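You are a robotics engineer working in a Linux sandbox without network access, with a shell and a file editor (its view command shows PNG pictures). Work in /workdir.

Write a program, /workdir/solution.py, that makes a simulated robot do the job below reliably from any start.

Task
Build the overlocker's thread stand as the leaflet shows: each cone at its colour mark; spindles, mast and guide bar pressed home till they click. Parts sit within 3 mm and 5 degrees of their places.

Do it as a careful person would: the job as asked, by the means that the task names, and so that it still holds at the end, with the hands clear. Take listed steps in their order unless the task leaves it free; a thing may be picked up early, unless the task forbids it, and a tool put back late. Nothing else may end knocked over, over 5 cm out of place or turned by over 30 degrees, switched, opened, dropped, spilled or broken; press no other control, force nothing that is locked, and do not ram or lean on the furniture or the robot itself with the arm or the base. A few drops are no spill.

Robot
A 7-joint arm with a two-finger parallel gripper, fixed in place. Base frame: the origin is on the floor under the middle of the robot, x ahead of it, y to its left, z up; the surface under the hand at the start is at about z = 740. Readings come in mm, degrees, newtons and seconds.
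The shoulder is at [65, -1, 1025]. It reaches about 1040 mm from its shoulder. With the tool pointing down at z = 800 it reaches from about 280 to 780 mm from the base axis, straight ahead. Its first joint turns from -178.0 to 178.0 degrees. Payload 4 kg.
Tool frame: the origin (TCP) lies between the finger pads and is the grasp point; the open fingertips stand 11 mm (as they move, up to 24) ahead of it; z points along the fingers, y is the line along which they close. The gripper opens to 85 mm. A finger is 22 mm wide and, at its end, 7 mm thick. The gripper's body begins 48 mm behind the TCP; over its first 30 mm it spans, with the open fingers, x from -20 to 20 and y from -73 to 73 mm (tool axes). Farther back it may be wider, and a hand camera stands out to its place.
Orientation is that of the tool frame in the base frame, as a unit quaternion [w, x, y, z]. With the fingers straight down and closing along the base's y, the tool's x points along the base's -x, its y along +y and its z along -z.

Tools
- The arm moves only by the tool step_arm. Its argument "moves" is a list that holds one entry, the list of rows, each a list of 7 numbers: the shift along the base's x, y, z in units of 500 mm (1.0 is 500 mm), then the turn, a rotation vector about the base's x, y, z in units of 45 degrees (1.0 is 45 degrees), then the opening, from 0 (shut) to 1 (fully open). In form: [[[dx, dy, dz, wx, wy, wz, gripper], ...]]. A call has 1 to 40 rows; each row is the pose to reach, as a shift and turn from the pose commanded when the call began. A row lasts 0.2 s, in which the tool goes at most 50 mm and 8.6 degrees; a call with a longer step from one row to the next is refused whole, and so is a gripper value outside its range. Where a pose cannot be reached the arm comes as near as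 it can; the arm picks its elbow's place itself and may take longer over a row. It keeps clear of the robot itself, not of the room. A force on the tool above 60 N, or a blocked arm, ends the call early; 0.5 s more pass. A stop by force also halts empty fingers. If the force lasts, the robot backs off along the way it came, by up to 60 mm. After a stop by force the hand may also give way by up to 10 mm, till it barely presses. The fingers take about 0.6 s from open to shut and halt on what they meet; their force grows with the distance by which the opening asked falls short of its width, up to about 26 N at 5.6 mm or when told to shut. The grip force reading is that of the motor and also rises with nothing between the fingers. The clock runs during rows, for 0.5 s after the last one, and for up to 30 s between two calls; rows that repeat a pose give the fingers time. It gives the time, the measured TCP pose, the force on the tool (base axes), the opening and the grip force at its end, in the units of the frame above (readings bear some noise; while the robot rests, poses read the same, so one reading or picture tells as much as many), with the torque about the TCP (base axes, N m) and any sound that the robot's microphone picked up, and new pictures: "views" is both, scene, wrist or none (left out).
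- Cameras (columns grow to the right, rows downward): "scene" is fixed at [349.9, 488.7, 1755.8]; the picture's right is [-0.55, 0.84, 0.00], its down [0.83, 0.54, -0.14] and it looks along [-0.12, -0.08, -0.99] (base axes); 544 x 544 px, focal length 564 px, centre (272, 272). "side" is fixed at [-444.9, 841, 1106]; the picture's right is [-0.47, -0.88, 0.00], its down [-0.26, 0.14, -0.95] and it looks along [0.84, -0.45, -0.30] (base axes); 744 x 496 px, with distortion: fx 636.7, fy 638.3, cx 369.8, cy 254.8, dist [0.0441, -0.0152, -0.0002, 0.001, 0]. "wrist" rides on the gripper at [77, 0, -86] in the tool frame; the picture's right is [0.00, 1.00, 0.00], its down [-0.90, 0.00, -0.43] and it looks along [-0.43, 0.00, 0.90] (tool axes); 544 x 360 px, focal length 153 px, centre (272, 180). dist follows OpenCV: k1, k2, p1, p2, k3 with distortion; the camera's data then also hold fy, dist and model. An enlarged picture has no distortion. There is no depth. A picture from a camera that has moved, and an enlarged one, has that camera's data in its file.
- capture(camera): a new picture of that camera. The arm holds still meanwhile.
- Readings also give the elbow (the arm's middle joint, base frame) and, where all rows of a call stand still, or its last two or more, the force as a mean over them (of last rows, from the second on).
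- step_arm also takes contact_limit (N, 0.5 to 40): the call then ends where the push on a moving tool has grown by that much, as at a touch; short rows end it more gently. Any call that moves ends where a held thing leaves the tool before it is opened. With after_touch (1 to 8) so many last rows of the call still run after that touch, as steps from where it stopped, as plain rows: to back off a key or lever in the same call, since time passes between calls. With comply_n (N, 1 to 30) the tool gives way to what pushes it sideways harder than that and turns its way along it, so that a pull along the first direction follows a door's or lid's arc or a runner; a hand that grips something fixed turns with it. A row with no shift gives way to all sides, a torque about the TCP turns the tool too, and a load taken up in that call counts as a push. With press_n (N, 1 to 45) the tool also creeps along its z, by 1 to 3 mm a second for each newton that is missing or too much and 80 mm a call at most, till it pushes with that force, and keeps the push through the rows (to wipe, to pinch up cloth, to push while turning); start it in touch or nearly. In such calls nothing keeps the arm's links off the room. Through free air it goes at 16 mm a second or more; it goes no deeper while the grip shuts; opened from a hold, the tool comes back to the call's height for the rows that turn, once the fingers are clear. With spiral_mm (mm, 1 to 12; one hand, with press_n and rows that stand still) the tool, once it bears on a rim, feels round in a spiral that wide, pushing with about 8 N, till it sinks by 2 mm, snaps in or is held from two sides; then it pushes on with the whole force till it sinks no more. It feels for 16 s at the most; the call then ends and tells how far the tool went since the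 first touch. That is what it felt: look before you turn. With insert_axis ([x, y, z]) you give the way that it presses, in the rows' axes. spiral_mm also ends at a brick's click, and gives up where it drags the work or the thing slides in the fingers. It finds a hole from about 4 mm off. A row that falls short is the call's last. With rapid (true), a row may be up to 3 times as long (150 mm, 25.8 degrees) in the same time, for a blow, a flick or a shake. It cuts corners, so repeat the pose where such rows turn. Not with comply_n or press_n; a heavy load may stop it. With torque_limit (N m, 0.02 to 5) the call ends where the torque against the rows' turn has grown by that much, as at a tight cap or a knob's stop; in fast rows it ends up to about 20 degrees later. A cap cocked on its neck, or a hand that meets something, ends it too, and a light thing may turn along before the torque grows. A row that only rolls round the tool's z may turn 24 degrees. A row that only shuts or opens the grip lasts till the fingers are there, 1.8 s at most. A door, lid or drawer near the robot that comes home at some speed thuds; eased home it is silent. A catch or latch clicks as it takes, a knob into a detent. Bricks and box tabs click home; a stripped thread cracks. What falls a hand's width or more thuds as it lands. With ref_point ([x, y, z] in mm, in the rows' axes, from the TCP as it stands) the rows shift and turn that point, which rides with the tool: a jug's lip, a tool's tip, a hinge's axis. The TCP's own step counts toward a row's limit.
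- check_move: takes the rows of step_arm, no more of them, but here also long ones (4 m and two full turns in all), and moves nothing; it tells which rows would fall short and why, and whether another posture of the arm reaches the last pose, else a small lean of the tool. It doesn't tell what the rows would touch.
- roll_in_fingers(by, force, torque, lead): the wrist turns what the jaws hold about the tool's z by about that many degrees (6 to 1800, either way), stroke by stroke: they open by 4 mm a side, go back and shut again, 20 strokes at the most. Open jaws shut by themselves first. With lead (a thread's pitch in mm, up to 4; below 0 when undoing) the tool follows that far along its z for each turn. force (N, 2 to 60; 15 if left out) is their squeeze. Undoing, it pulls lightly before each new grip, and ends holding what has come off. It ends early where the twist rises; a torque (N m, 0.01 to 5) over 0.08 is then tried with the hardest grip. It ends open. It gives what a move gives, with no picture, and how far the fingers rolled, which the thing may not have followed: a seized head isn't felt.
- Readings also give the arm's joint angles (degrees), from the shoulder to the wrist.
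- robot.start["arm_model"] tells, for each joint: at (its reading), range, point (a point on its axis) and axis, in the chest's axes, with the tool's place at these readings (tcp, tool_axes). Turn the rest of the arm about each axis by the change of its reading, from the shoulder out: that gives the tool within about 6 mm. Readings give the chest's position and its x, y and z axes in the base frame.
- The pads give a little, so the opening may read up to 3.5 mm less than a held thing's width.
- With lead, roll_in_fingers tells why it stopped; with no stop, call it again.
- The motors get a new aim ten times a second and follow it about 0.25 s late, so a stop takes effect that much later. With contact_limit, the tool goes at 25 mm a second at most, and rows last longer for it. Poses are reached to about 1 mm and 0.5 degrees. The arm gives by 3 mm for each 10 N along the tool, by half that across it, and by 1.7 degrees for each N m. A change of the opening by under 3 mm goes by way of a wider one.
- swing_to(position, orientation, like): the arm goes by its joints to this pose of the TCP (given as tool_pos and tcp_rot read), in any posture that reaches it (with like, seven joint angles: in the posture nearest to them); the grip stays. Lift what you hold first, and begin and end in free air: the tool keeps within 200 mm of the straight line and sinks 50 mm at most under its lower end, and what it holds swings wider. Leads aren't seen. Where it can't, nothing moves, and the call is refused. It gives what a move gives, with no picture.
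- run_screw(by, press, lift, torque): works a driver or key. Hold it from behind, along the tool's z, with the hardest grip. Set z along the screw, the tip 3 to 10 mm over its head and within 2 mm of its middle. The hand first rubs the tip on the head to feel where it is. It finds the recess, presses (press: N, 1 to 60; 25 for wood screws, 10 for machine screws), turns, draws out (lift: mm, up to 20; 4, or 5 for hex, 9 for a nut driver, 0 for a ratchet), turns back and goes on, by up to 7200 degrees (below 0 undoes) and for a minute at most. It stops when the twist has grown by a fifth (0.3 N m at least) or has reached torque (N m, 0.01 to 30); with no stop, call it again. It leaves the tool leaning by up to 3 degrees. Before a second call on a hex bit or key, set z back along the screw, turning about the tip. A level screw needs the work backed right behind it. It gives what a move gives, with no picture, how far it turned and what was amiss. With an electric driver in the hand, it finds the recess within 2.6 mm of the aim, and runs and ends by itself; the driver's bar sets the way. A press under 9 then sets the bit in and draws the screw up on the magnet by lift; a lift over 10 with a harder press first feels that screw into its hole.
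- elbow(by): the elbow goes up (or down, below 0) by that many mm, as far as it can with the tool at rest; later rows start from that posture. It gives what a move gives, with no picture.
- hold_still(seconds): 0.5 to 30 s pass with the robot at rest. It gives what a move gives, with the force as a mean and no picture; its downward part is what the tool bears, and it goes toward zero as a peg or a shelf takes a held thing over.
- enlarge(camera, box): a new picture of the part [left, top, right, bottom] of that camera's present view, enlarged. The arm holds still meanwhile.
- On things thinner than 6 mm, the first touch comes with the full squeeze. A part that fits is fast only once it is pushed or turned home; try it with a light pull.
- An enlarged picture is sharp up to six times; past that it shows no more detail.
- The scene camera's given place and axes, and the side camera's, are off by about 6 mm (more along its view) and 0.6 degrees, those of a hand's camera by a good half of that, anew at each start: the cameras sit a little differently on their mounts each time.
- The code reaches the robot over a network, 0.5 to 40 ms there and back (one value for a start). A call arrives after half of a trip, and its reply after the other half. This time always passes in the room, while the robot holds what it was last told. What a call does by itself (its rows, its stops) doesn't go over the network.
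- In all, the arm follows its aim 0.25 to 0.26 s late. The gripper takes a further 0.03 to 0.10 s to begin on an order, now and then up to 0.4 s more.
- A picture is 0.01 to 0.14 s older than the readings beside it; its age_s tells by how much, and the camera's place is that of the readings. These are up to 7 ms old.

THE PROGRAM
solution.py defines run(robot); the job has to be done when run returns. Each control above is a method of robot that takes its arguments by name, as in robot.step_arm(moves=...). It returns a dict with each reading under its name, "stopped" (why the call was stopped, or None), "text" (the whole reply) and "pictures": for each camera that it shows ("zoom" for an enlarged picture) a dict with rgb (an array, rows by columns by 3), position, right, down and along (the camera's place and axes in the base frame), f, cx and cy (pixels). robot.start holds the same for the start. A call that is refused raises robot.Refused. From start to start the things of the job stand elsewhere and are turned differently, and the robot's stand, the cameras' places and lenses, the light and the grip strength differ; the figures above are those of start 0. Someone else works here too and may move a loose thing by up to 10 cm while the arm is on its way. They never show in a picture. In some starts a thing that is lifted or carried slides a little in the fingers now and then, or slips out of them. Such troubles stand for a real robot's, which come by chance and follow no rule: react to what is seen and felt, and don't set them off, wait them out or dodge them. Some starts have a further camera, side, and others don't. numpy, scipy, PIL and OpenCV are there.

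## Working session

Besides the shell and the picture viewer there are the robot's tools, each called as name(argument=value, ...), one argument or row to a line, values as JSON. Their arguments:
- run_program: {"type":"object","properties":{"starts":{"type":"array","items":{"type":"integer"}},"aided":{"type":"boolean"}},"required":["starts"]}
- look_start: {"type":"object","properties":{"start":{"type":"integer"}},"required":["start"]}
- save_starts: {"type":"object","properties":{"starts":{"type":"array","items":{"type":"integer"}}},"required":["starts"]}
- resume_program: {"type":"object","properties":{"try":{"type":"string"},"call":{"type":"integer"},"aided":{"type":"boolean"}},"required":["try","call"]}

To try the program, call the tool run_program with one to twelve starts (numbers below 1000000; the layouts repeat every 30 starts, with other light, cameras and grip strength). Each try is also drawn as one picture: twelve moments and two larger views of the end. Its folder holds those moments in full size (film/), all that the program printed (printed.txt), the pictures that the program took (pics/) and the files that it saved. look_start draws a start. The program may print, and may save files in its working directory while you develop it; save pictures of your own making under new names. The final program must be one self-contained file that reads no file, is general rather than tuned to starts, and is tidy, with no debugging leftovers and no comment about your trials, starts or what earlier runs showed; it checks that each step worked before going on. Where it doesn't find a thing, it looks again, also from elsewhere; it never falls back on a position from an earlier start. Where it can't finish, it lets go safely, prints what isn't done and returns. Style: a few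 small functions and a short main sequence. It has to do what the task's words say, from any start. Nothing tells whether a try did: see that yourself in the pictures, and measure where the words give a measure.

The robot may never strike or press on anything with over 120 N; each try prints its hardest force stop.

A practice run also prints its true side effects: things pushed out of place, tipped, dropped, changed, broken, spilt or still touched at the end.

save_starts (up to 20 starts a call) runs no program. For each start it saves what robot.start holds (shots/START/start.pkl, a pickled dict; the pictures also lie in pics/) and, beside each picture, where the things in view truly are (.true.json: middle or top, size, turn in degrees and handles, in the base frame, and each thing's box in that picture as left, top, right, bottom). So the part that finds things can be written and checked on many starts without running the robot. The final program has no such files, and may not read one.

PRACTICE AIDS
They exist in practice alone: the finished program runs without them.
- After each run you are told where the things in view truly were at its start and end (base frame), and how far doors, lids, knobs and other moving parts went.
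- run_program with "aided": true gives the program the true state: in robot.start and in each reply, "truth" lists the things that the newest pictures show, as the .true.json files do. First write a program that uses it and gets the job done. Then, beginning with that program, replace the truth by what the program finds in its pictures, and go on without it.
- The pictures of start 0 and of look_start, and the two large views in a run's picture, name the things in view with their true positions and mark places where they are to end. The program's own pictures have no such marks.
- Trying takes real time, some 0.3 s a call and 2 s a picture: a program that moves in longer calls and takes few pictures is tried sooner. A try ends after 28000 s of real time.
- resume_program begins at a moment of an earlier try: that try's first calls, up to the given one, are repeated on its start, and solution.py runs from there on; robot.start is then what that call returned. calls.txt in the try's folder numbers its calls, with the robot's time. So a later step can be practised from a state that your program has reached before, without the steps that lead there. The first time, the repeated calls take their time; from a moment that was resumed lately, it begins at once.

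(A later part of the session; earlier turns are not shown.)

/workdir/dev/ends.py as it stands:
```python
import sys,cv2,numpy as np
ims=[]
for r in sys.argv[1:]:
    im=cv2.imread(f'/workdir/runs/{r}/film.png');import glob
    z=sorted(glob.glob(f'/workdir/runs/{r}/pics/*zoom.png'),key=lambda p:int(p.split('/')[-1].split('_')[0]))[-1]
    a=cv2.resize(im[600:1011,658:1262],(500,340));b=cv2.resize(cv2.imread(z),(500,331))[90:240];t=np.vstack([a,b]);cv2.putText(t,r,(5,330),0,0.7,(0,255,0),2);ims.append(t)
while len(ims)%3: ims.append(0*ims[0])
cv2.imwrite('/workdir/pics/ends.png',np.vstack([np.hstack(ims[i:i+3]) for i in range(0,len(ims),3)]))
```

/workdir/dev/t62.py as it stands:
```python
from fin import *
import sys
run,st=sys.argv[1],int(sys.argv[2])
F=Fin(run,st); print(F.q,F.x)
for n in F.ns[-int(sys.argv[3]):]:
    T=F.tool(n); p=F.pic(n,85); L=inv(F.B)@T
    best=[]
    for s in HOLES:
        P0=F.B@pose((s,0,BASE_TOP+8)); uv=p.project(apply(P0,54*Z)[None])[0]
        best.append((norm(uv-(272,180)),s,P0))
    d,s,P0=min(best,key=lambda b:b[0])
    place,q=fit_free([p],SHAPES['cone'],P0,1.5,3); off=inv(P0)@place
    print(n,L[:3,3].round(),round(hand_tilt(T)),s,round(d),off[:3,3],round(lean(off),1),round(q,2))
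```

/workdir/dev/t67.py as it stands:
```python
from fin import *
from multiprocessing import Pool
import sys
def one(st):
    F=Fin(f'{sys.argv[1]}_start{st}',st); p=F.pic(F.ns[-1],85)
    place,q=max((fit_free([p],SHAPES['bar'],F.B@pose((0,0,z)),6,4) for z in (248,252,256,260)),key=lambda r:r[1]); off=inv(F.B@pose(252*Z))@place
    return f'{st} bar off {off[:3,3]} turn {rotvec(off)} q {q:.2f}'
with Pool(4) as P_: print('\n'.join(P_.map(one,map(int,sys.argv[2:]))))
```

View /workdir/runs/058_start97/film.png

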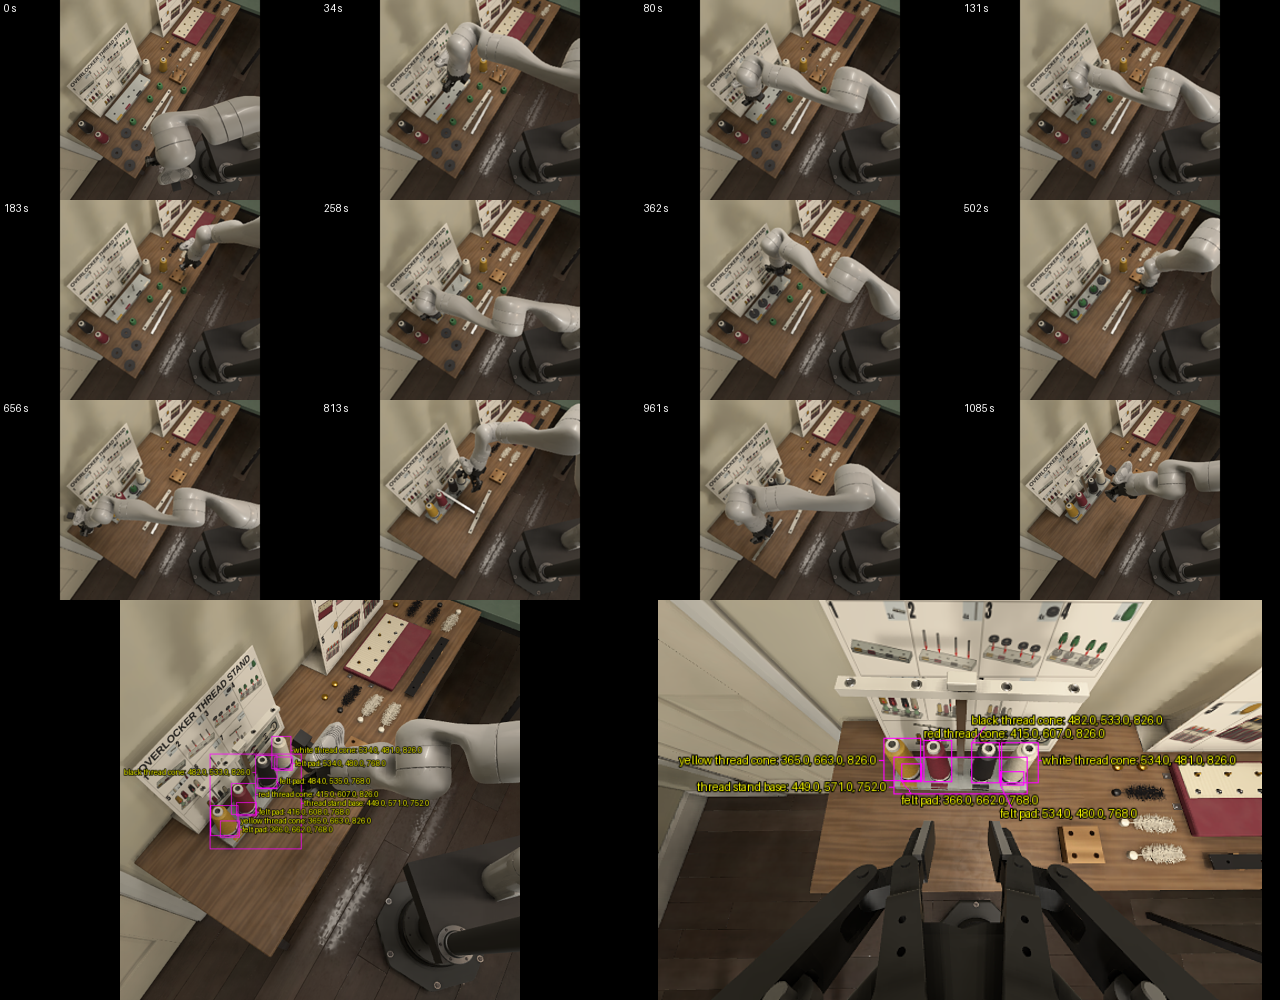

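run_program(
  starts=[102,103,104,105,106,107,108,109,110,111,112,113],
)

```text
start 102: the program ran to its end; ended at 791 s after 590 calls; force stops 0; side effects: none; picture: runs/060_start102/film.png
truly, at the start (base frame, mm): thread stand base middle [385.0, 501.0, 752.0], turned -47.0 degrees; felt pad middle [9.0, 601.0, 744.0], turned -54.0 degrees; cone adapter middle [200.0, 509.0, 757.0], turned -175.0 degrees; yellow thread cone middle [482.0, 301.0, 794.0], turned 49.0 degrees; felt pad middle [80.0, 522.0, 744.0], turned -52.0 degrees; cone adapter middle [351.0, 361.0, 757.0], turned 170.0 degrees; red thread cone middle [123.0, 723.0, 794.0], turned 137.0 degrees; felt pad middle [79.0, 654.0, 744.0], turned 127.0 degrees; cone adapter middle [293.0, 426.0, 757.0], turned 107.0 degrees; black thread cone middle [168.0, 624.0, 794.0], turned 119.0 degrees; felt pad middle [219.0, 742.0, 744.0], turned 136.0 degrees; cone adapter middle [635.0, 392.0, 757.0], turned 62.0 degrees; white thread cone middle [569.0, 335.0, 794.0], turned -158.0 degrees; spindle middle [380.0, 223.0, 781.0], turned 135.0 degrees; spindle middle [414.0, 257.0, 781.0], turned 135.0 degrees; spindle middle [414.0, 189.0, 781.0], turned 135.0 degrees
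truly, at the end (base frame, mm): thread stand base middle [385.0, 501.0, 752.0], turned -47.0 degrees; felt pad middle [299.0, 591.0, 768.0], turned -120.0 degrees; cone adapter middle [301.0, 591.0, 789.0], turned 152.0 degrees; yellow thread cone middle [301.0, 592.0, 826.0], turned 56.0 degrees; felt pad middle [351.0, 537.0, 768.0], turned -82.0 degrees; cone adapter middle [418.0, 464.0, 789.0], turned 160.0 degrees; red thread cone middle [351.0, 537.0, 826.0], turned 110.0 degrees; felt pad middle [419.0, 464.0, 768.0], turned 94.0 degrees; cone adapter middle [351.0, 537.0, 789.0], turned 116.0 degrees; black thread cone middle [418.0, 464.0, 826.0], turned 81.0 degrees; felt pad middle [470.0, 410.0, 768.0], turned 176.0 degrees; cone adapter middle [469.0, 409.0, 789.0], turned 149.0 degrees; white thread cone middle [470.0, 408.0, 826.0], turned -133.0 degrees; spindle middle [351.0, 537.0, 789.0], turned 143.0 degrees; spindle middle [419.0, 464.0, 789.0], turned 142.0 degrees; spindle middle [469.0, 410.0, 789.0], turned 149.0 degrees
The thread stand is built.

start 103: the program ran to its end; ended at 997 s after 659 calls; force stops 0; side effects: none; picture: runs/060_start103/film.png
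truly, at the start (base frame, mm): thread stand base middle [437.0, 561.0, 752.0], turned -49.0 degrees; felt pad middle [94.0, 647.0, 744.0], turned 173.0 degrees; cone adapter middle [284.0, 585.0, 757.0], turned 135.0 degrees; yellow thread cone middle [685.0, 381.0, 794.0], turned 113.0 degrees; felt pad middle [164.0, 585.0, 744.0], turned -2.0 degrees; cone adapter middle [359.0, 512.0, 757.0], turned 43.0 degrees; red thread cone middle [287.0, 853.0, 794.0], turned -32.0 degrees; felt pad middle [156.0, 731.0, 744.0], turned -110.0 degrees; cone adapter middle [519.0, 232.0, 757.0], turned -82.0 degrees; black thread cone middle [246.0, 767.0, 794.0], turned 126.0 degrees; felt pad middle [222.0, 661.0, 744.0], turned 152.0 degrees; cone adapter middle [396.0, 304.0, 757.0], turned 113.0 degrees; white thread cone middle [573.0, 378.0, 794.0], turned 145.0 degrees; spindle middle [450.0, 293.0, 781.0], turned 135.0 degrees; spindle middle [484.0, 327.0, 781.0], turned 135.0 degrees; spindle middle [484.0, 260.0, 781.0], turned 135.0 degrees
truly, at the end (base frame, mm): thread stand base middle [437.0, 561.0, 752.0], turned -49.0 degrees; felt pad middle [469.0, 523.0, 768.0], turned 111.0 degrees; cone adapter middle [404.0, 599.0, 789.0], turned 110.0 degrees; yellow thread cone middle [357.0, 654.0, 826.0], turned 122.0 degrees; felt pad middle [357.0, 655.0, 768.0], turned -57.0 degrees; cone adapter middle [356.0, 654.0, 789.0], turned 25.0 degrees; red thread cone middle [404.0, 598.0, 826.0], turned -1.0 degrees; felt pad middle [404.0, 599.0, 768.0], turned -122.0 degrees; cone adapter middle [517.0, 466.0, 789.0], turned -67.0 degrees; black thread cone middle [469.0, 522.0, 826.0], turned 76.0 degrees; felt pad middle [517.0, 467.0, 768.0], turned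 161.0 degrees; cone adapter middle [469.0, 522.0, 789.0], turned 118.0 degrees; white thread cone middle [517.0, 467.0, 826.0], turned 150.0 degrees; spindle middle [469.0, 523.0, 789.0], turned 139.0 degrees; spindle middle [356.0, 655.0, 789.0], turned 138.0 degrees; spindle middle [517.0, 467.0, 789.0], turned 144.0 degrees
Trying again: the fingers are empty.
Trying again: the adapter is no longer where it was.
The thread stand is built.

start 104: the program ran to its end; ended at 983 s after 677 calls; force stops 0; side effects: none; picture: runs/060_start104/film.png
truly, at the start (base frame, mm): thread stand base middle [391.0, 552.0, 752.0], turned -43.0 degrees; felt pad middle [54.0, 642.0, 744.0], turned 27.0 degrees; cone adapter middle [274.0, 530.0, 757.0], turned 141.0 degrees; yellow thread cone middle [548.0, 282.0, 794.0], turned 123.0 degrees; felt pad middle [146.0, 561.0, 744.0], turned 23.0 degrees; cone adapter middle [347.0, 280.0, 757.0], turned 41.0 degrees; red thread cone middle [188.0, 761.0, 794.0], turned 37.0 degrees; felt pad middle [263.0, 840.0, 744.0], turned 127.0 degrees; cone adapter middle [323.0, 484.0, 757.0], turned -72.0 degrees; black thread cone middle [254.0, 708.0, 794.0], turned 135.0 degrees; felt pad middle [137.0, 695.0, 744.0], turned -31.0 degrees; cone adapter middle [390.0, 218.0, 757.0], turned 100.0 degrees; white thread cone middle [657.0, 364.0, 794.0], turned 3.0 degrees; spindle middle [415.0, 258.0, 781.0], turned 135.0 degrees; spindle middle [449.0, 292.0, 781.0], turned 135.0 degrees; spindle middle [449.0, 224.0, 781.0], turned 135.0 degrees
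truly, at the end (base frame, mm): thread stand base middle [391.0, 553.0, 752.0], turned -43.0 degrees; felt pad middle [353.0, 587.0, 768.0], turned 12.0 degrees; cone adapter middle [355.0, 586.0, 789.0], turned 109.0 degrees; yellow thread cone middle [300.0, 637.0, 826.0], turned 140.0 degrees; felt pad middle [300.0, 637.0, 768.0], turned 33.0 degrees; cone adapter middle [428.0, 518.0, 789.0], turned 116.0 degrees; red thread cone middle [357.0, 586.0, 826.0], turned 1.0 degrees; felt pad middle [481.0, 469.0, 768.0], turned -164.0 degrees; cone adapter middle [300.0, 636.0, 789.0], turned -85.0 degrees; black thread cone middle [428.0, 518.0, 826.0], turned 107.0 degrees; felt pad middle [427.0, 518.0, 768.0], turned -98.0 degrees; cone adapter middle [482.0, 468.0, 789.0], turned 149.0 degrees; white thread cone middle [483.0, 468.0, 826.0], turned 34.0 degrees; spindle middle [428.0, 519.0, 789.0], turned 146.0 degrees; spindle middle [300.0, 637.0, 789.0], turned 146.0 degrees; spindle middle [482.0, 468.0, 789.0], turned 152.0 degrees
Trying again: the fingers are empty.
Trying again: the fingers are empty.
Trying again: the fingers are empty.
The thread stand is built.

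start 105: the program ran to its end; ended at 867 s after 604 calls; force stops 0; side effects: none; picture: runs/060_start105/film.png
truly, at the start (base frame, mm): thread stand base middle [349.0, 518.0, 752.0], turned -45.0 degrees; felt pad middle [-1.0, 571.0, 744.0], turned 133.0 degrees; cone adapter middle [133.0, 585.0, 757.0], turned 109.0 degrees; yellow thread cone middle [521.0, 263.0, 794.0], turned 148.0 degrees; felt pad middle [88.0, 505.0, 744.0], turned -120.0 degrees; cone adapter middle [253.0, 463.0, 757.0], turned 147.0 degrees; red thread cone middle [132.0, 701.0, 794.0], turned 42.0 degrees; felt pad middle [190.0, 536.0, 744.0], turned -66.0 degrees; cone adapter middle [350.0, 363.0, 757.0], turned 153.0 degrees; black thread cone middle [242.0, 766.0, 794.0], turned -42.0 degrees; felt pad middle [65.0, 632.0, 744.0], turned -80.0 degrees; cone adapter middle [320.0, 221.0, 757.0], turned 31.0 degrees; white thread cone middle [621.0, 349.0, 794.0], turned 131.0 degrees; spindle middle [380.0, 223.0, 781.0], turned 135.0 degrees; spindle middle [414.0, 257.0, 781.0], turned 135.0 degrees; spindle middle [414.0, 189.0, 781.0], turned 135.0 degrees
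truly, at the end (base frame, mm): thread stand base middle [349.0, 518.0, 752.0], turned -45.0 degrees; felt pad middle [313.0, 553.0, 768.0], turned 126.0 degrees; cone adapter middle [262.0, 606.0, 789.0], turned 75.0 degrees; yellow thread cone middle [262.0, 606.0, 826.0], turned 133.0 degrees; felt pad middle [436.0, 430.0, 768.0], turned -88.0 degrees; cone adapter middle [313.0, 553.0, 789.0], turned 122.0 degrees; red thread cone middle [312.0, 552.0, 826.0], turned 3.0 degrees; felt pad middle [262.0, 606.0, 768.0], turned -113.0 degrees; cone adapter middle [384.0, 483.0, 789.0], turned 154.0 degrees; black thread cone middle [384.0, 484.0, 826.0], turned -74.0 degrees; felt pad middle [384.0, 484.0, 768.0], turned -155.0 degrees; cone adapter middle [436.0, 430.0, 789.0], turned 112.0 degrees; white thread cone middle [437.0, 429.0, 826.0], turned 173.0 degrees; spindle middle [261.0, 606.0, 789.0], turned 146.0 degrees; spindle middle [313.0, 554.0, 789.0], turned 144.0 degrees; spindle middle [384.0, 483.0, 789.0], turned 151.0 degrees
Trying again: the adapter is no longer where it was.
Trying again: the fingers are empty.
The thread stand is built.

start 106: the program ran to its end; ended at 804 s after 593 calls; force stops 0; side effects: none; picture: runs/060_start106/film.png
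truly, at the start (base frame, mm): thread stand base middle [412.0, 615.0, 752.0], turned -46.0 degrees; felt pad middle [39.0, 690.0, 744.0], turned 35.0 degrees; cone adapter middle [247.0, 656.0, 757.0], turned -118.0 degrees; yellow thread cone middle [569.0, 357.0, 794.0], turned 126.0 degrees; felt pad middle [126.0, 599.0, 744.0], turned -41.0 degrees; cone adapter middle [311.0, 565.0, 757.0], turned -143.0 degrees; red thread cone middle [190.0, 845.0, 794.0], turned -100.0 degrees; felt pad middle [111.0, 794.0, 744.0], turned 148.0 degrees; cone adapter middle [517.0, 426.0, 757.0], turned -46.0 degrees; black thread cone middle [215.0, 756.0, 794.0], turned 136.0 degrees; felt pad middle [181.0, 685.0, 744.0], turned 141.0 degrees; cone adapter middle [363.0, 532.0, 757.0], turned 156.0 degrees; white thread cone middle [594.0, 449.0, 794.0], turned 97.0 degrees; spindle middle [415.0, 329.0, 781.0], turned 135.0 degrees; spindle middle [449.0, 363.0, 781.0], turned 135.0 degrees; spindle middle [449.0, 295.0, 781.0], turned 135.0 degrees
truly, at the end (base frame, mm): thread stand base middle [412.0, 615.0, 752.0], turned -46.0 degrees; felt pad middle [326.0, 705.0, 768.0], turned -27.0 degrees; cone adapter middle [325.0, 704.0, 789.0], turned -148.0 degrees; yellow thread cone middle [326.0, 705.0, 826.0], turned 149.0 degrees; felt pad middle [377.0, 652.0, 768.0], turned -50.0 degrees; cone adapter middle [447.0, 580.0, 789.0], turned -168.0 degrees; red thread cone middle [377.0, 652.0, 826.0], turned -92.0 degrees; felt pad middle [447.0, 580.0, 768.0], turned 92.0 degrees; cone adapter middle [499.0, 527.0, 789.0], turned 1.0 degrees; black thread cone middle [447.0, 579.0, 826.0], turned 147.0 degrees; felt pad middle [499.0, 527.0, 768.0],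 turned 106.0 degrees; cone adapter middle [378.0, 651.0, 789.0], turned 93.0 degrees; white thread cone middle [500.0, 528.0, 826.0], turned 117.0 degrees; spindle middle [325.0, 704.0, 789.0], turned 137.0 degrees; spindle middle [377.0, 651.0, 789.0], turned 136.0 degrees; spindle middle [499.0, 527.0, 789.0], turned 143.0 degrees
Trying again: the cone is no longer where it was.
The thread stand is built.

start 107: the program ran to its end; ended at 939 s after 629 calls; force stops 0; side effects: none; picture: runs/060_start107/film.png
truly, at the start (base frame, mm): thread stand base middle [333.0, 533.0, 752.0], turned -47.0 degrees; felt pad middle [-28.0, 622.0, 744.0], turned -150.0 degrees; cone adapter middle [214.0, 533.0, 757.0], turned -54.0 degrees; yellow thread cone middle [433.0, 314.0, 794.0], turned 173.0 degrees; felt pad middle [49.0, 553.0, 744.0], turned 88.0 degrees; cone adapter middle [317.0, 410.0, 757.0], turned -52.0 degrees; red thread cone middle [63.0, 718.0, 794.0], turned 159.0 degrees; felt pad middle [168.0, 727.0, 744.0], turned -138.0 degrees; cone adapter middle [641.0, 415.0, 757.0], turned -168.0 degrees; black thread cone middle [190.0, 815.0, 794.0], turned 142.0 degrees; felt pad middle [126.0, 640.0, 744.0], turned 113.0 degrees; cone adapter middle [375.0, 363.0, 757.0], turned -3.0 degrees; white thread cone middle [484.0, 384.0, 794.0], turned 118.0 degrees; spindle middle [344.0, 258.0, 781.0], turned 135.0 degrees; spindle middle [378.0, 292.0, 781.0], turned 135.0 degrees; spindle middle [378.0, 224.0, 781.0], turned 135.0 degrees
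truly, at the end (base frame, mm): thread stand base middle [333.0, 533.0, 752.0], turned -47.0 degrees; felt pad middle [300.0, 569.0, 768.0], turned -177.0 degrees; cone adapter middle [248.0, 624.0, 789.0], turned -83.0 degrees; yellow thread cone middle [248.0, 623.0, 826.0], turned 176.0 degrees; felt pad middle [418.0, 443.0, 768.0], turned -3.0 degrees; cone adapter middle [299.0, 570.0, 789.0], turned -36.0 degrees; red thread cone middle [299.0, 570.0, 826.0], turned 128.0 degrees; felt pad middle [368.0, 496.0, 768.0], turned 170.0 degrees; cone adapter middle [419.0, 442.0, 789.0], turned 90.0 degrees; black thread cone middle [369.0, 496.0, 826.0], turned 77.0 degrees; felt pad middle [249.0, 624.0, 768.0], turned 58.0 degrees; cone adapter middle [368.0, 497.0, 789.0], turned 36.0 degrees; white thread cone middle [419.0, 441.0, 826.0], turned 119.0 degrees; spindle middle [368.0, 496.0, 789.0], turned 151.0 degrees; spindle middle [299.0, 569.0, 789.0], turned 136.0 degrees; spindle middle [418.0, 442.0, 789.0], turned 144.0 degrees
Trying again: the mast is no longer where it was.
The thread stand is built.

start 108: the program ran to its end; ended at 851 s after 604 calls; force stops 0; side effects: none; picture: runs/060_start108/film.png
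truly, at the start (base frame, mm): thread stand base middle [724.0, 156.0, 752.0], turned -92.0 degrees; felt pad middle [502.0, 370.0, 744.0], turned 157.0 degrees; cone adapter middle [634.0, 294.0, 757.0], turned 90.0 degrees; yellow thread cone middle [633.0, -141.0, 794.0], turned 44.0 degrees; felt pad middle [824.0, 429.0, 744.0], turned 115.0 degrees; cone adapter middle [625.0, 149.0, 757.0], turned 75.0 degrees; red thread cone middle [669.0, 468.0, 794.0], turned 98.0 degrees; felt pad middle [509.0, 502.0, 744.0], turned 142.0 degrees; cone adapter middle [630.0, -12.0, 757.0], turned 117.0 degrees; black thread cone middle [643.0, 372.0, 794.0], turned 81.0 degrees; felt pad middle [599.0, 448.0, 744.0], turned -91.0 degrees; cone adapter middle [813.0, -185.0, 757.0], turned 75.0 degrees; white thread cone middle [703.0, -63.0, 794.0], turned -91.0 degrees; spindle middle [526.0, -61.0, 781.0], turned 90.0 degrees; spindle middle [574.0, -61.0, 781.0], turned 90.0 degrees; spindle middle [526.0, -109.0, 781.0], turned 90.0 degrees
truly, at the end (base frame, mm): thread stand base middle [724.0, 156.0, 752.0], turned -92.0 degrees; felt pad middle [726.0, 206.0, 768.0], turned 136.0 degrees; cone adapter middle [722.0, 107.0, 789.0], turned 59.0 degrees; yellow thread cone middle [729.0, 280.0, 826.0], turned 56.0 degrees; felt pad middle [718.0, 32.0, 768.0], turned 115.0 degrees; cone adapter middle [729.0, 280.0, 789.0], turned 59.0 degrees; red thread cone middle [727.0, 206.0, 826.0], turned 74.0 degrees; felt pad middle [730.0, 281.0, 768.0], turned 90.0 degrees; cone adapter middle [726.0, 207.0, 789.0], turned 115.0 degrees; black thread cone middle [722.0, 107.0, 826.0], turned 46.0 degrees; felt pad middle [722.0, 107.0, 768.0], turned -103.0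 degrees; cone adapter middle [719.0, 33.0, 789.0], turned 87.0 degrees; white thread cone middle [720.0, 34.0, 826.0], turned -73.0 degrees; spindle middle [729.0, 280.0, 789.0], turned 95.0 degrees; spindle middle [726.0, 206.0, 789.0], turned 95.0 degrees; spindle middle [719.0, 32.0, 789.0], turned 101.0 degrees
Trying again: the pad is no longer where it was.
The thread stand is built.

start 109: the program ran to its end; ended at 830 s after 593 calls; force stops 0; side effects: none; picture: runs/060_start109/film.png
truly, at the start (base frame, mm): thread stand base middle [372.0, 518.0, 752.0], turned -45.0 degrees; felt pad middle [17.0, 600.0, 744.0], turned -109.0 degrees; cone adapter middle [242.0, 809.0, 757.0], turned -18.0 degrees; yellow thread cone middle [516.0, 260.0, 794.0], turned 158.0 degrees; felt pad middle [100.0, 500.0, 744.0], turned 138.0 degrees; cone adapter middle [455.0, 318.0, 757.0], turned -110.0 degrees; red thread cone middle [143.0, 736.0, 794.0], turned 33.0 degrees; felt pad middle [99.0, 657.0, 744.0], turned 149.0 degrees; cone adapter middle [347.0, 183.0, 757.0], turned 4.0 degrees; black thread cone middle [209.0, 668.0, 794.0], turned 142.0 degrees; felt pad middle [149.0, 567.0, 744.0], turned 161.0 degrees; cone adapter middle [295.0, 417.0, 757.0], turned 142.0 degrees; white thread cone middle [636.0, 400.0, 794.0], turned -84.0 degrees; spindle middle [380.0, 223.0, 781.0], turned 135.0 degrees; spindle middle [414.0, 257.0, 781.0], turned 135.0 degrees; spindle middle [414.0, 189.0, 781.0], turned 135.0 degrees
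truly, at the end (base frame, mm): thread stand base middle [372.0, 518.0, 752.0], turned -45.0 degrees; felt pad middle [337.0, 553.0, 768.0], turned -129.0 degrees; cone adapter middle [459.0, 429.0, 789.0], turned 41.0 degrees; yellow thread cone middle [285.0, 605.0, 826.0], turned 173.0 degrees; felt pad middle [459.0, 429.0, 768.0], turned 113.0 degrees; cone adapter middle [286.0, 606.0, 789.0], turned -74.0 degrees; red thread cone middle [337.0, 553.0, 826.0], turned -39.0 degrees; felt pad middle [407.0, 483.0, 768.0], turned 93.0 degrees; cone adapter middle [407.0, 482.0, 789.0], turned 76.0 degrees; black thread cone middle [408.0, 482.0, 826.0], turned 109.0 degrees; felt pad middle [285.0, 606.0, 768.0], turned 78.0 degrees; cone adapter middle [337.0, 553.0, 789.0], turned 156.0 degrees; white thread cone middle [458.0, 429.0, 826.0], turned -74.0 degrees; spindle middle [407.0, 482.0, 789.0], turned 114.0 degrees; spindle middle [337.0, 553.0, 789.0], turned 113.0 degrees; spindle middle [459.0, 429.0, 789.0], turned 151.0 degrees
The thread stand is built.

start 110: the program ran to its end; ended at 740 s after 554 calls; force stops 0; side effects: none; picture: runs/060_start110/film.png
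truly, at the start (base frame, mm): thread stand base middle [350.0, 512.0, 752.0], turned -45.0 degrees; felt pad middle [12.0, 608.0, 744.0], turned -32.0 degrees; cone adapter middle [224.0, 507.0, 757.0], turned 143.0 degrees; yellow thread cone middle [465.0, 311.0, 794.0], turned 109.0 degrees; felt pad middle [358.0, 359.0, 744.0], turned 65.0 degrees; cone adapter middle [162.0, 582.0, 757.0], turned 24.0 degrees; red thread cone middle [135.0, 719.0, 794.0], turned 64.0 degrees; felt pad middle [100.0, 644.0, 744.0], turned 134.0 degrees; cone adapter middle [315.0, 426.0, 757.0], turned 129.0 degrees; black thread cone middle [199.0, 667.0, 794.0], turned 132.0 degrees; felt pad middle [40.0, 517.0, 744.0], turned 31.0 degrees; cone adapter middle [319.0, 237.0, 757.0], turned 78.0 degrees; white thread cone middle [520.0, 370.0, 794.0], turned 135.0 degrees; spindle middle [380.0, 223.0, 781.0], turned 135.0 degrees; spindle middle [414.0, 257.0, 781.0], turned 135.0 degrees; spindle middle [414.0, 189.0, 781.0], turned 135.0 degrees
truly, at the end (base frame, mm): thread stand base middle [350.0, 512.0, 752.0], turned -45.0 degrees; felt pad middle [315.0, 548.0, 768.0], turned -52.0 degrees; cone adapter middle [315.0, 547.0, 789.0], turned 116.0 degrees; yellow thread cone middle [262.0, 600.0, 826.0], turned 116.0 degrees; felt pad middle [438.0, 424.0, 768.0], turned 60.0 degrees; cone adapter middle [262.0, 600.0, 789.0], turned -12.0 degrees; red thread cone middle [317.0, 547.0, 826.0], turned 39.0 degrees; felt pad middle [263.0, 600.0, 768.0], turned 137.0 degrees; cone adapter middle [386.0, 477.0, 789.0], turned 115.0 degrees; black thread cone middle [386.0, 477.0, 826.0], turned 84.0 degrees; felt pad middle [385.0, 477.0, 768.0], turned -15.0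 degrees; cone adapter middle [438.0, 425.0, 789.0], turned 155.0 degrees; white thread cone middle [438.0, 424.0, 826.0], turned 156.0 degrees; spindle middle [386.0, 477.0, 789.0], turned 145.0 degrees; spindle middle [263.0, 600.0, 789.0], turned 144.0 degrees; spindle middle [438.0, 425.0, 789.0], turned 151.0 degrees
The thread stand is built.

start 111: the program ran to its end; ended at 875 s after 649 calls; force stops 0; side effects: none; picture: runs/060_start111/film.png
truly, at the start (base frame, mm): thread stand base middle [430.0, 575.0, 752.0], turned -45.0 degrees; felt pad middle [307.0, 874.0, 744.0], turned -95.0 degrees; cone adapter middle [270.0, 607.0, 757.0], turned 122.0 degrees; yellow thread cone middle [582.0, 318.0, 794.0], turned 97.0 degrees; felt pad middle [98.0, 603.0, 744.0], turned 15.0 degrees; cone adapter middle [457.0, 391.0, 757.0], turned 54.0 degrees; red thread cone middle [207.0, 765.0, 794.0], turned -157.0 degrees; felt pad middle [190.0, 640.0, 744.0], turned 35.0 degrees; cone adapter middle [403.0, 471.0, 757.0], turned 119.0 degrees; black thread cone middle [271.0, 717.0, 794.0], turned 126.0 degrees; felt pad middle [322.0, 541.0, 744.0], turned 68.0 degrees; cone adapter middle [675.0, 395.0, 757.0], turned -35.0 degrees; white thread cone middle [567.0, 416.0, 794.0], turned 142.0 degrees; spindle middle [450.0, 293.0, 781.0], turned 135.0 degrees; spindle middle [484.0, 327.0, 781.0], turned 135.0 degrees; spindle middle [484.0, 260.0, 781.0], turned 135.0 degrees
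truly, at the end (base frame, mm): thread stand base middle [430.0, 575.0, 752.0], turned -45.0 degrees; felt pad middle [517.0, 487.0, 768.0], turned -109.0 degrees; cone adapter middle [465.0, 540.0, 789.0], turned 95.0 degrees; yellow thread cone middle [344.0, 664.0, 826.0], turned 111.0 degrees; felt pad middle [465.0, 541.0, 768.0], turned -42.0 degrees; cone adapter middle [517.0, 488.0, 789.0], turned 85.0 degrees; red thread cone middle [395.0, 612.0, 826.0], turned 172.0 degrees; felt pad middle [395.0, 612.0, 768.0], turned 57.0 degrees; cone adapter middle [395.0, 611.0, 789.0], turned 110.0 degrees; black thread cone middle [465.0, 541.0, 826.0], turned 82.0 degrees; felt pad middle [343.0, 663.0, 768.0], turned -3.0 degrees; cone adapter middle [344.0, 663.0, 789.0], turned -27.0 degrees; white thread cone middle [518.0, 488.0, 826.0], turned 148.0 degrees; spindle middle [343.0, 664.0, 789.0], turned 143.0 degrees; spindle middle [466.0, 540.0, 789.0], turned 142.0 degrees; spindle middle [395.0, 611.0, 789.0], turned 149.0 degrees
Trying again: the pad binds on its spindle.
The thread stand is built.

start 112: the program ran to its end; ended at 761 s after 573 calls; force stops 0; side effects: none; picture: runs/060_start112/film.png
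truly, at the start (base frame, mm): thread stand base middle [387.0, 554.0, 752.0], turned -44.0 degrees; felt pad middle [36.0, 631.0, 744.0], turned 40.0 degrees; cone adapter middle [341.0, 456.0, 757.0], turned 79.0 degrees; yellow thread cone middle [521.0, 332.0, 794.0], turned 134.0 degrees; felt pad middle [103.0, 559.0, 744.0], turned -125.0 degrees; cone adapter middle [303.0, 511.0, 757.0], turned -109.0 degrees; red thread cone middle [233.0, 784.0, 794.0], turned 53.0 degrees; felt pad middle [107.0, 700.0, 744.0], turned 128.0 degrees; cone adapter middle [364.0, 287.0, 757.0], turned -128.0 degrees; black thread cone middle [218.0, 685.0, 794.0], turned 154.0 degrees; felt pad middle [152.0, 627.0, 744.0], turned 116.0 degrees; cone adapter middle [223.0, 569.0, 757.0], turned 155.0 degrees; white thread cone middle [671.0, 394.0, 794.0], turned -176.0 degrees; spindle middle [415.0, 258.0, 781.0], turned 135.0 degrees; spindle middle [449.0, 292.0, 781.0], turned 135.0 degrees; spindle middle [449.0, 224.0, 781.0], turned 135.0 degrees
truly, at the end (base frame, mm): thread stand base middle [387.0, 554.0, 752.0], turned -44.0 degrees; felt pad middle [424.0, 519.0, 768.0], turned -21.0 degrees; cone adapter middle [351.0, 589.0, 789.0], turned 67.0 degrees; yellow thread cone middle [298.0, 641.0, 826.0], turned 144.0 degrees; felt pad middle [476.0, 468.0, 768.0], turned -134.0 degrees; cone adapter middle [424.0, 519.0, 789.0], turned -127.0 degrees; red thread cone middle [351.0, 590.0, 826.0], turned 36.0 degrees; felt pad middle [298.0, 641.0, 768.0], turned 131.0 degrees; cone adapter middle [477.0, 467.0, 789.0], turned -65.0 degrees; black thread cone middle [423.0, 520.0, 826.0], turned 122.0 degrees; felt pad middle [351.0, 589.0, 768.0],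 turned 126.0 degrees; cone adapter middle [299.0, 641.0, 789.0], turned 140.0 degrees; white thread cone middle [478.0, 468.0, 826.0], turned -148.0 degrees; spindle middle [423.0, 519.0, 789.0], turned 145.0 degrees; spindle middle [299.0, 641.0, 789.0], turned 143.0 degrees; spindle middle [476.0, 468.0, 789.0], turned 151.0 degrees
The thread stand is built.

start 113: the program ran to its end; ended at 1284 s after 862 calls; force stops 0; side effects: none; picture: runs/060_start113/film.png
truly, at the start (base frame, mm): thread stand base middle [453.0, 494.0, 752.0], turned -41.0 degrees; felt pad middle [107.0, 564.0, 744.0], turned 110.0 degrees; cone adapter middle [291.0, 507.0, 757.0], turned 133.0 degrees; yellow thread cone middle [610.0, 251.0, 794.0], turned 137.0 degrees; felt pad middle [138.0, 477.0, 744.0], turned -39.0 degrees; cone adapter middle [340.0, 434.0, 757.0], turned 152.0 degrees; red thread cone middle [225.0, 717.0, 794.0], turned 106.0 degrees; felt pad middle [151.0, 653.0, 744.0], turned -56.0 degrees; cone adapter middle [396.0, 400.0, 757.0], turned 155.0 degrees; black thread cone middle [312.0, 646.0, 794.0], turned 144.0 degrees; felt pad middle [213.0, 580.0, 744.0], turned 165.0 degrees; cone adapter middle [477.0, 332.0, 757.0], turned -89.0 degrees; white thread cone middle [656.0, 358.0, 794.0], turned 63.0 degrees; spindle middle [450.0, 223.0, 781.0], turned 135.0 degrees; spindle middle [484.0, 257.0, 781.0], turned 135.0 degrees; spindle middle [484.0, 189.0, 781.0], turned 135.0 degrees
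truly, at the end (base frame, mm): thread stand base middle [453.0, 494.0, 752.0], turned -41.0 degrees; felt pad middle [415.0, 528.0, 768.0], turned 104.0 degrees; cone adapter middle [415.0, 527.0, 789.0], turned 120.0 degrees; yellow thread cone middle [361.0, 576.0, 826.0], turned 161.0 degrees; felt pad middle [547.0, 413.0, 768.0], turned -41.0 degrees; cone adapter middle [547.0, 413.0, 789.0], turned 157.0 degrees; red thread cone middle [414.0, 527.0, 826.0], turned 91.0 degrees; felt pad middle [360.0, 577.0, 768.0], turned -45.0 degrees; cone adapter middle [491.0, 461.0, 789.0], turned -174.0 degrees; black thread cone middle [490.0, 461.0, 826.0], turned 123.0 degrees; felt pad middle [491.0, 461.0, 768.0], turned 124.0 degrees; cone adapter middle [360.0, 576.0, 789.0], turned -65.0 degrees; white thread cone middle [547.0, 412.0, 826.0], turned 96.0 degrees; spindle middle [491.0, 461.0, 789.0], turned 154.0 degrees; spindle middle [360.0, 576.0, 789.0], turned 151.0 degrees; spindle middle [546.0, 412.0, 789.0], turned 174.0 degrees
Trying again: the fingers are empty.
Trying again: this end of the mast does not click.
Trying again: the fingers are empty.
Trying again: this end of the mast does not click.
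The thread stand is built.
```

save_starts(
  starts=[102,103,104,105,106,107,108,109,110,111,112,113],
)

```text
shots/102: start.pkl, pics/000_scene.true.json, pics/000_wrist.true.json, pics/000_side.true.json
shots/103: start.pkl, pics/000_scene.true.json, pics/000_wrist.true.json, pics/000_side.true.json
shots/104: start.pkl, pics/000_scene.true.json, pics/000_wrist.true.json, pics/000_side.true.json
shots/105: start.pkl, pics/000_scene.true.json, pics/000_wrist.true.json, pics/000_side.true.json
shots/106: start.pkl, pics/000_scene.true.json, pics/000_wrist.true.json, pics/000_side.true.json
shots/107: start.pkl, pics/000_scene.true.json, pics/000_wrist.true.json, pics/000_side.true.json
shots/108: start.pkl, pics/000_scene.true.json, pics/000_wrist.true.json, pics/000_side.true.json
shots/109: start.pkl, pics/000_scene.true.json, pics/000_wrist.true.json, pics/000_side.true.json
shots/110: start.pkl, pics/000_scene.true.json, pics/000_wrist.true.json, pics/000_side.true.json
shots/111: start.pkl, pics/000_scene.true.json, pics/000_wrist.true.json, pics/000_side.true.json
shots/112: start.pkl, pics/000_scene.true.json, pics/000_wrist.true.json, pics/000_side.true.json
shots/113: start.pkl, pics/000_scene.true.json, pics/000_wrist.true.json, pics/000_side.true.json
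```

```bash
cd /workdir; python3 dev/ends.py $(for s in $(seq 102 113); do echo 060_start$s; done); cd dev; python3 t67.py 060 $(seq 102 113); for s in 104 106 110; do python3 t62.py 060_start$s $s 5 | sed -n 2,5p; done; cd ..; cmp solution.py dev/solution_058.py && cmp solution.py runs/060_start113/solution.py && echo same
```

```text
102 bar off [0.15 0.26 0.19] turn [ 0.71 -0.01 -0.11] q 0.85
103 bar off [0.01 0.42 0.51] turn [ 0.34 -0.07  0.19] q 0.84
104 bar off [0.29 0.17 0.51] turn [ 0.85  0.06 -0.08] q 0.84
105 bar off [0.51 0.29 0.14] turn [ 0.89  0.07 -0.03] q 0.84
106 bar off [0.47 0.05 0.35] turn [0.22 0.05 0.09] q 0.85
107 bar off [-0.15  0.42  0.59] turn [ 0.46 -0.04  0.13] q 0.89
108 bar off [-0.72  0.16  0.13] turn [ 0.3  -0.08  0.05] q 0.85
109 bar off [ 0.13 -0.05  0.08] turn [ 0.67 -0.06 -0.39] q 0.88
110 bar off [0.05 0.28 0.15] turn [-0.08  0.03 -0.  ] q 0.84
111 bar off [-0.03  0.15  0.31] turn [ 0.48 -0.05 -0.1 ] q 0.87
112 bar off [0.11 0.51 0.24] turn [ 0.31  0.06 -0.08] q 0.77
113 bar off [0.31 0.7  0.66] turn [ 0.85  0.05 -0.18] q 0.75
727 [  -9. -174.  296.] 41 50 49 [0.79 1.19 0.7 ] 0.3 0.82
728 [  -9. -174.  296.] 41 -124 55 [-0.55  0.57  0.68] 0.3 0.89
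729 [  -9. -174.  296.] 41 -50 50 [1.79 2.27 0.82] 0.3 0.87
730 [  -9. -174.  296.] 41 124 52 [0.29 1.5  0.9 ] 0.3 0.86
641 [   1. -177.  298.] 40 50 38 [-0.07  0.25  0.17] 0.2 0.84
642 [   1. -177.  298.] 40 124 45 [-0.19  2.01  0.89] 0.2 0.85
643 [   1. -177.  298.] 40 -124 57 [-0.5   1.03  0.89] 0.3 0.88
644 [   1. -177.  297.] 40 -50 47 [-0.62  1.52  0.19] 0.2 0.85
599 [   6. -175.  298.] 40 -124 54 [-1.13 -0.29  0.67] 0.2 0.87
600 [   6. -175.  298.] 40 50 40 [0.2  0.62 0.16] 0.1 0.82
601 [   6. -175.  298.] 40 124 48 [0.03 0.07 0.52] 0.1 0.87
602 [   6. -176.  298.] 40 -50 42 [0.87 1.21 0.54] 0.1 0.85
same
```

View /workdir/pics/ends.png

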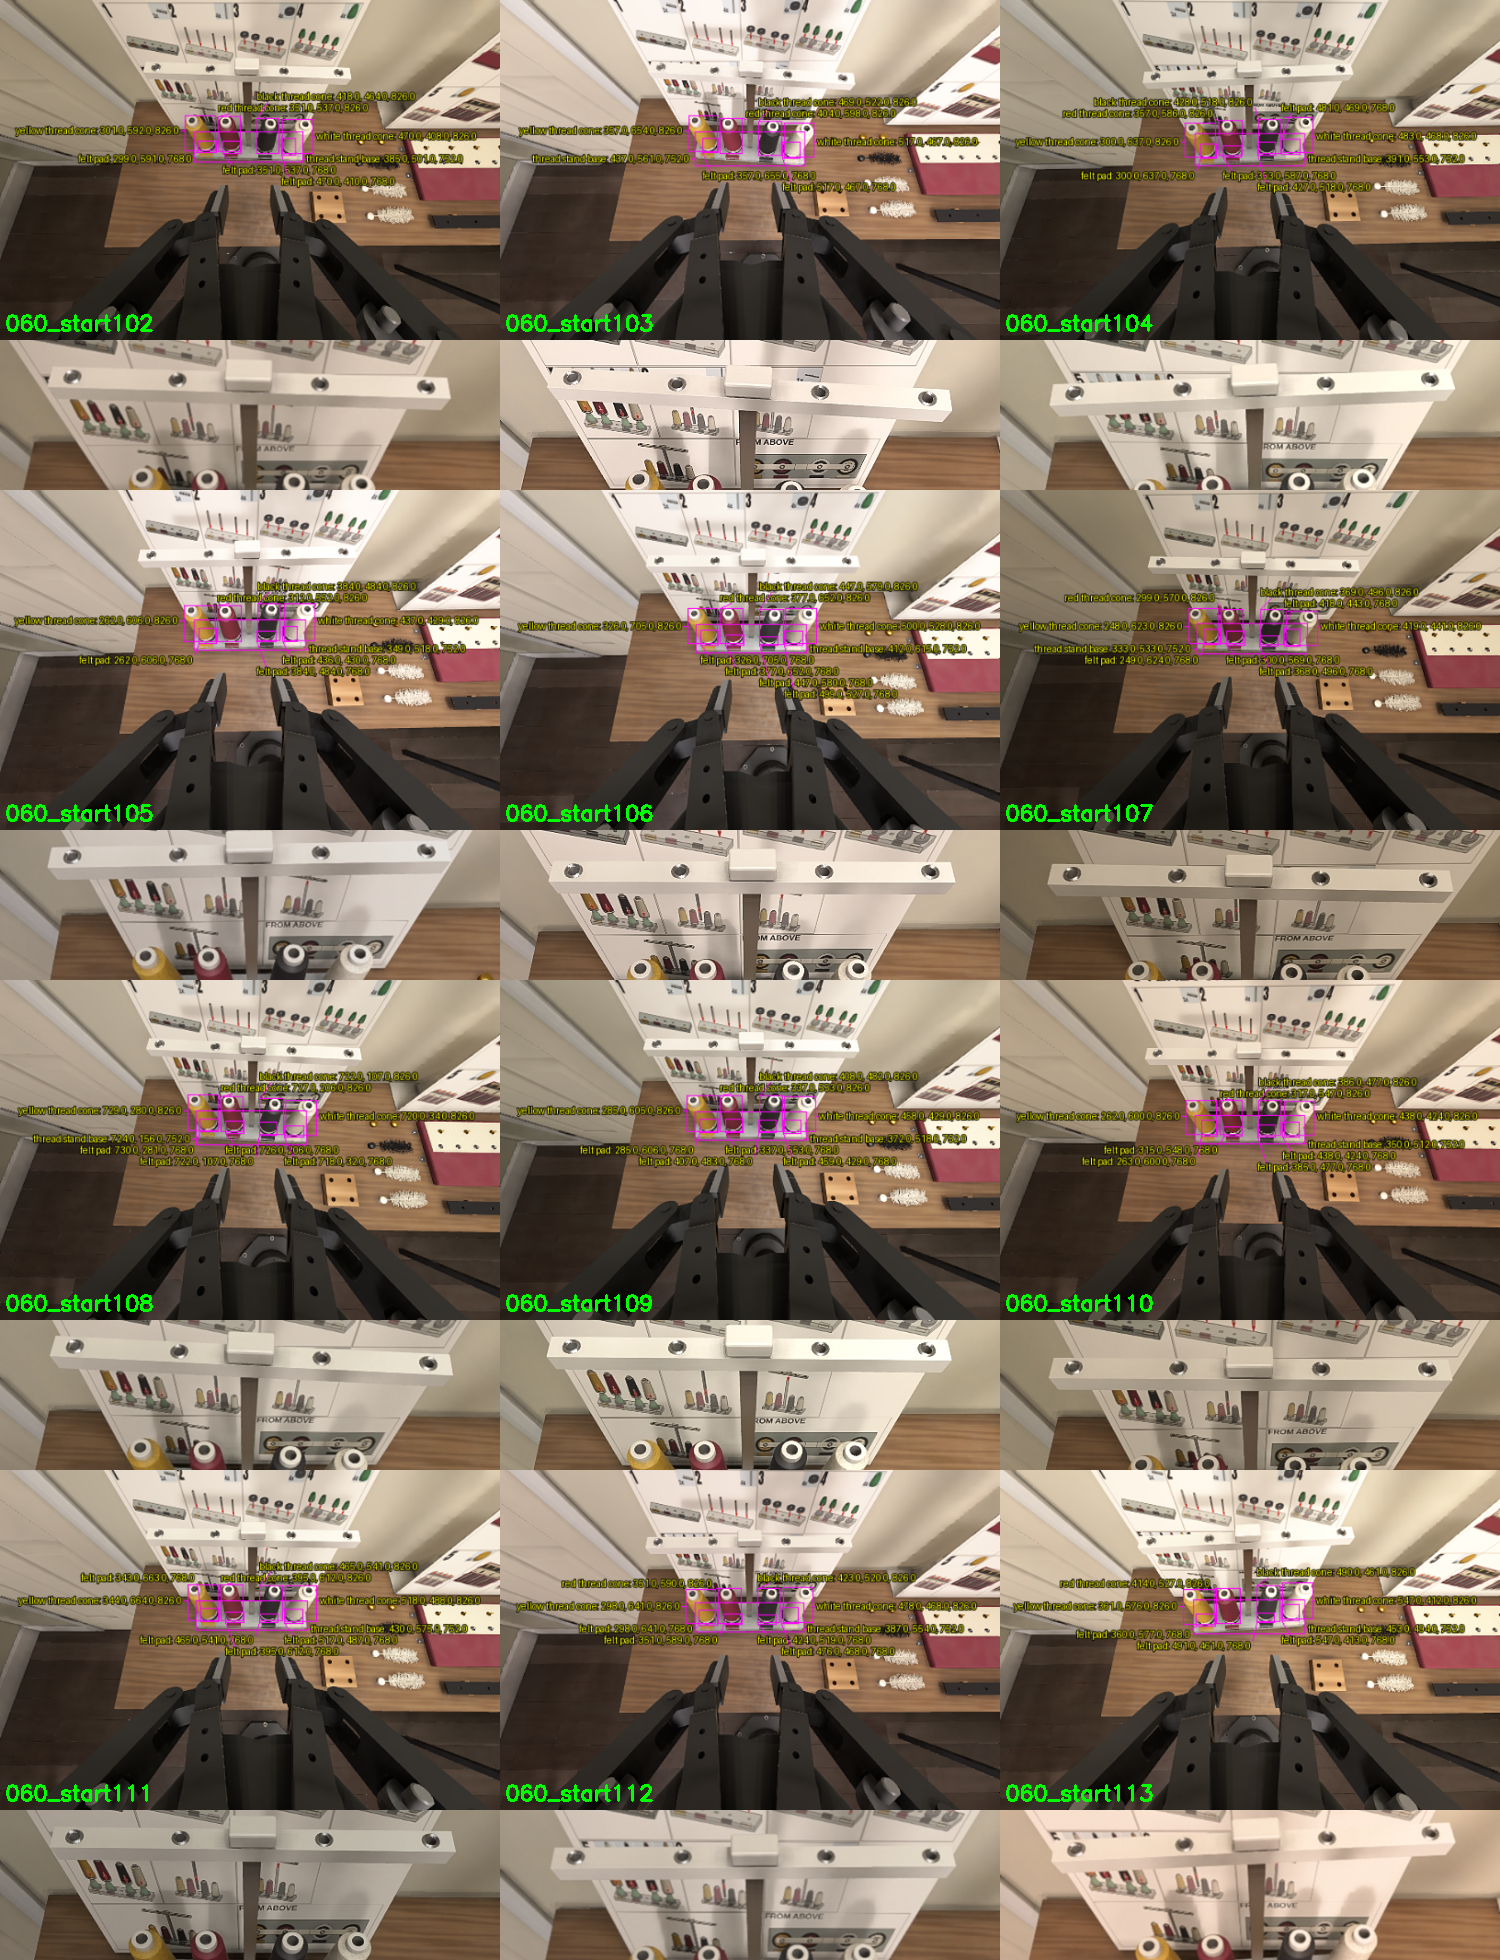

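```bash
cd /workdir && cmp solution.py dev/solution_058.py && echo identical; python3 -m py_compile solution.py && echo compiles; wc -l solution.py; grep -nE "open\(|imwrite|imread|pickle|np\.save|np\.load|truth" solution.py || echo "no file access / truth use"
```

```text
identical
compiles
1873 solution.py
no file access / truth use
```

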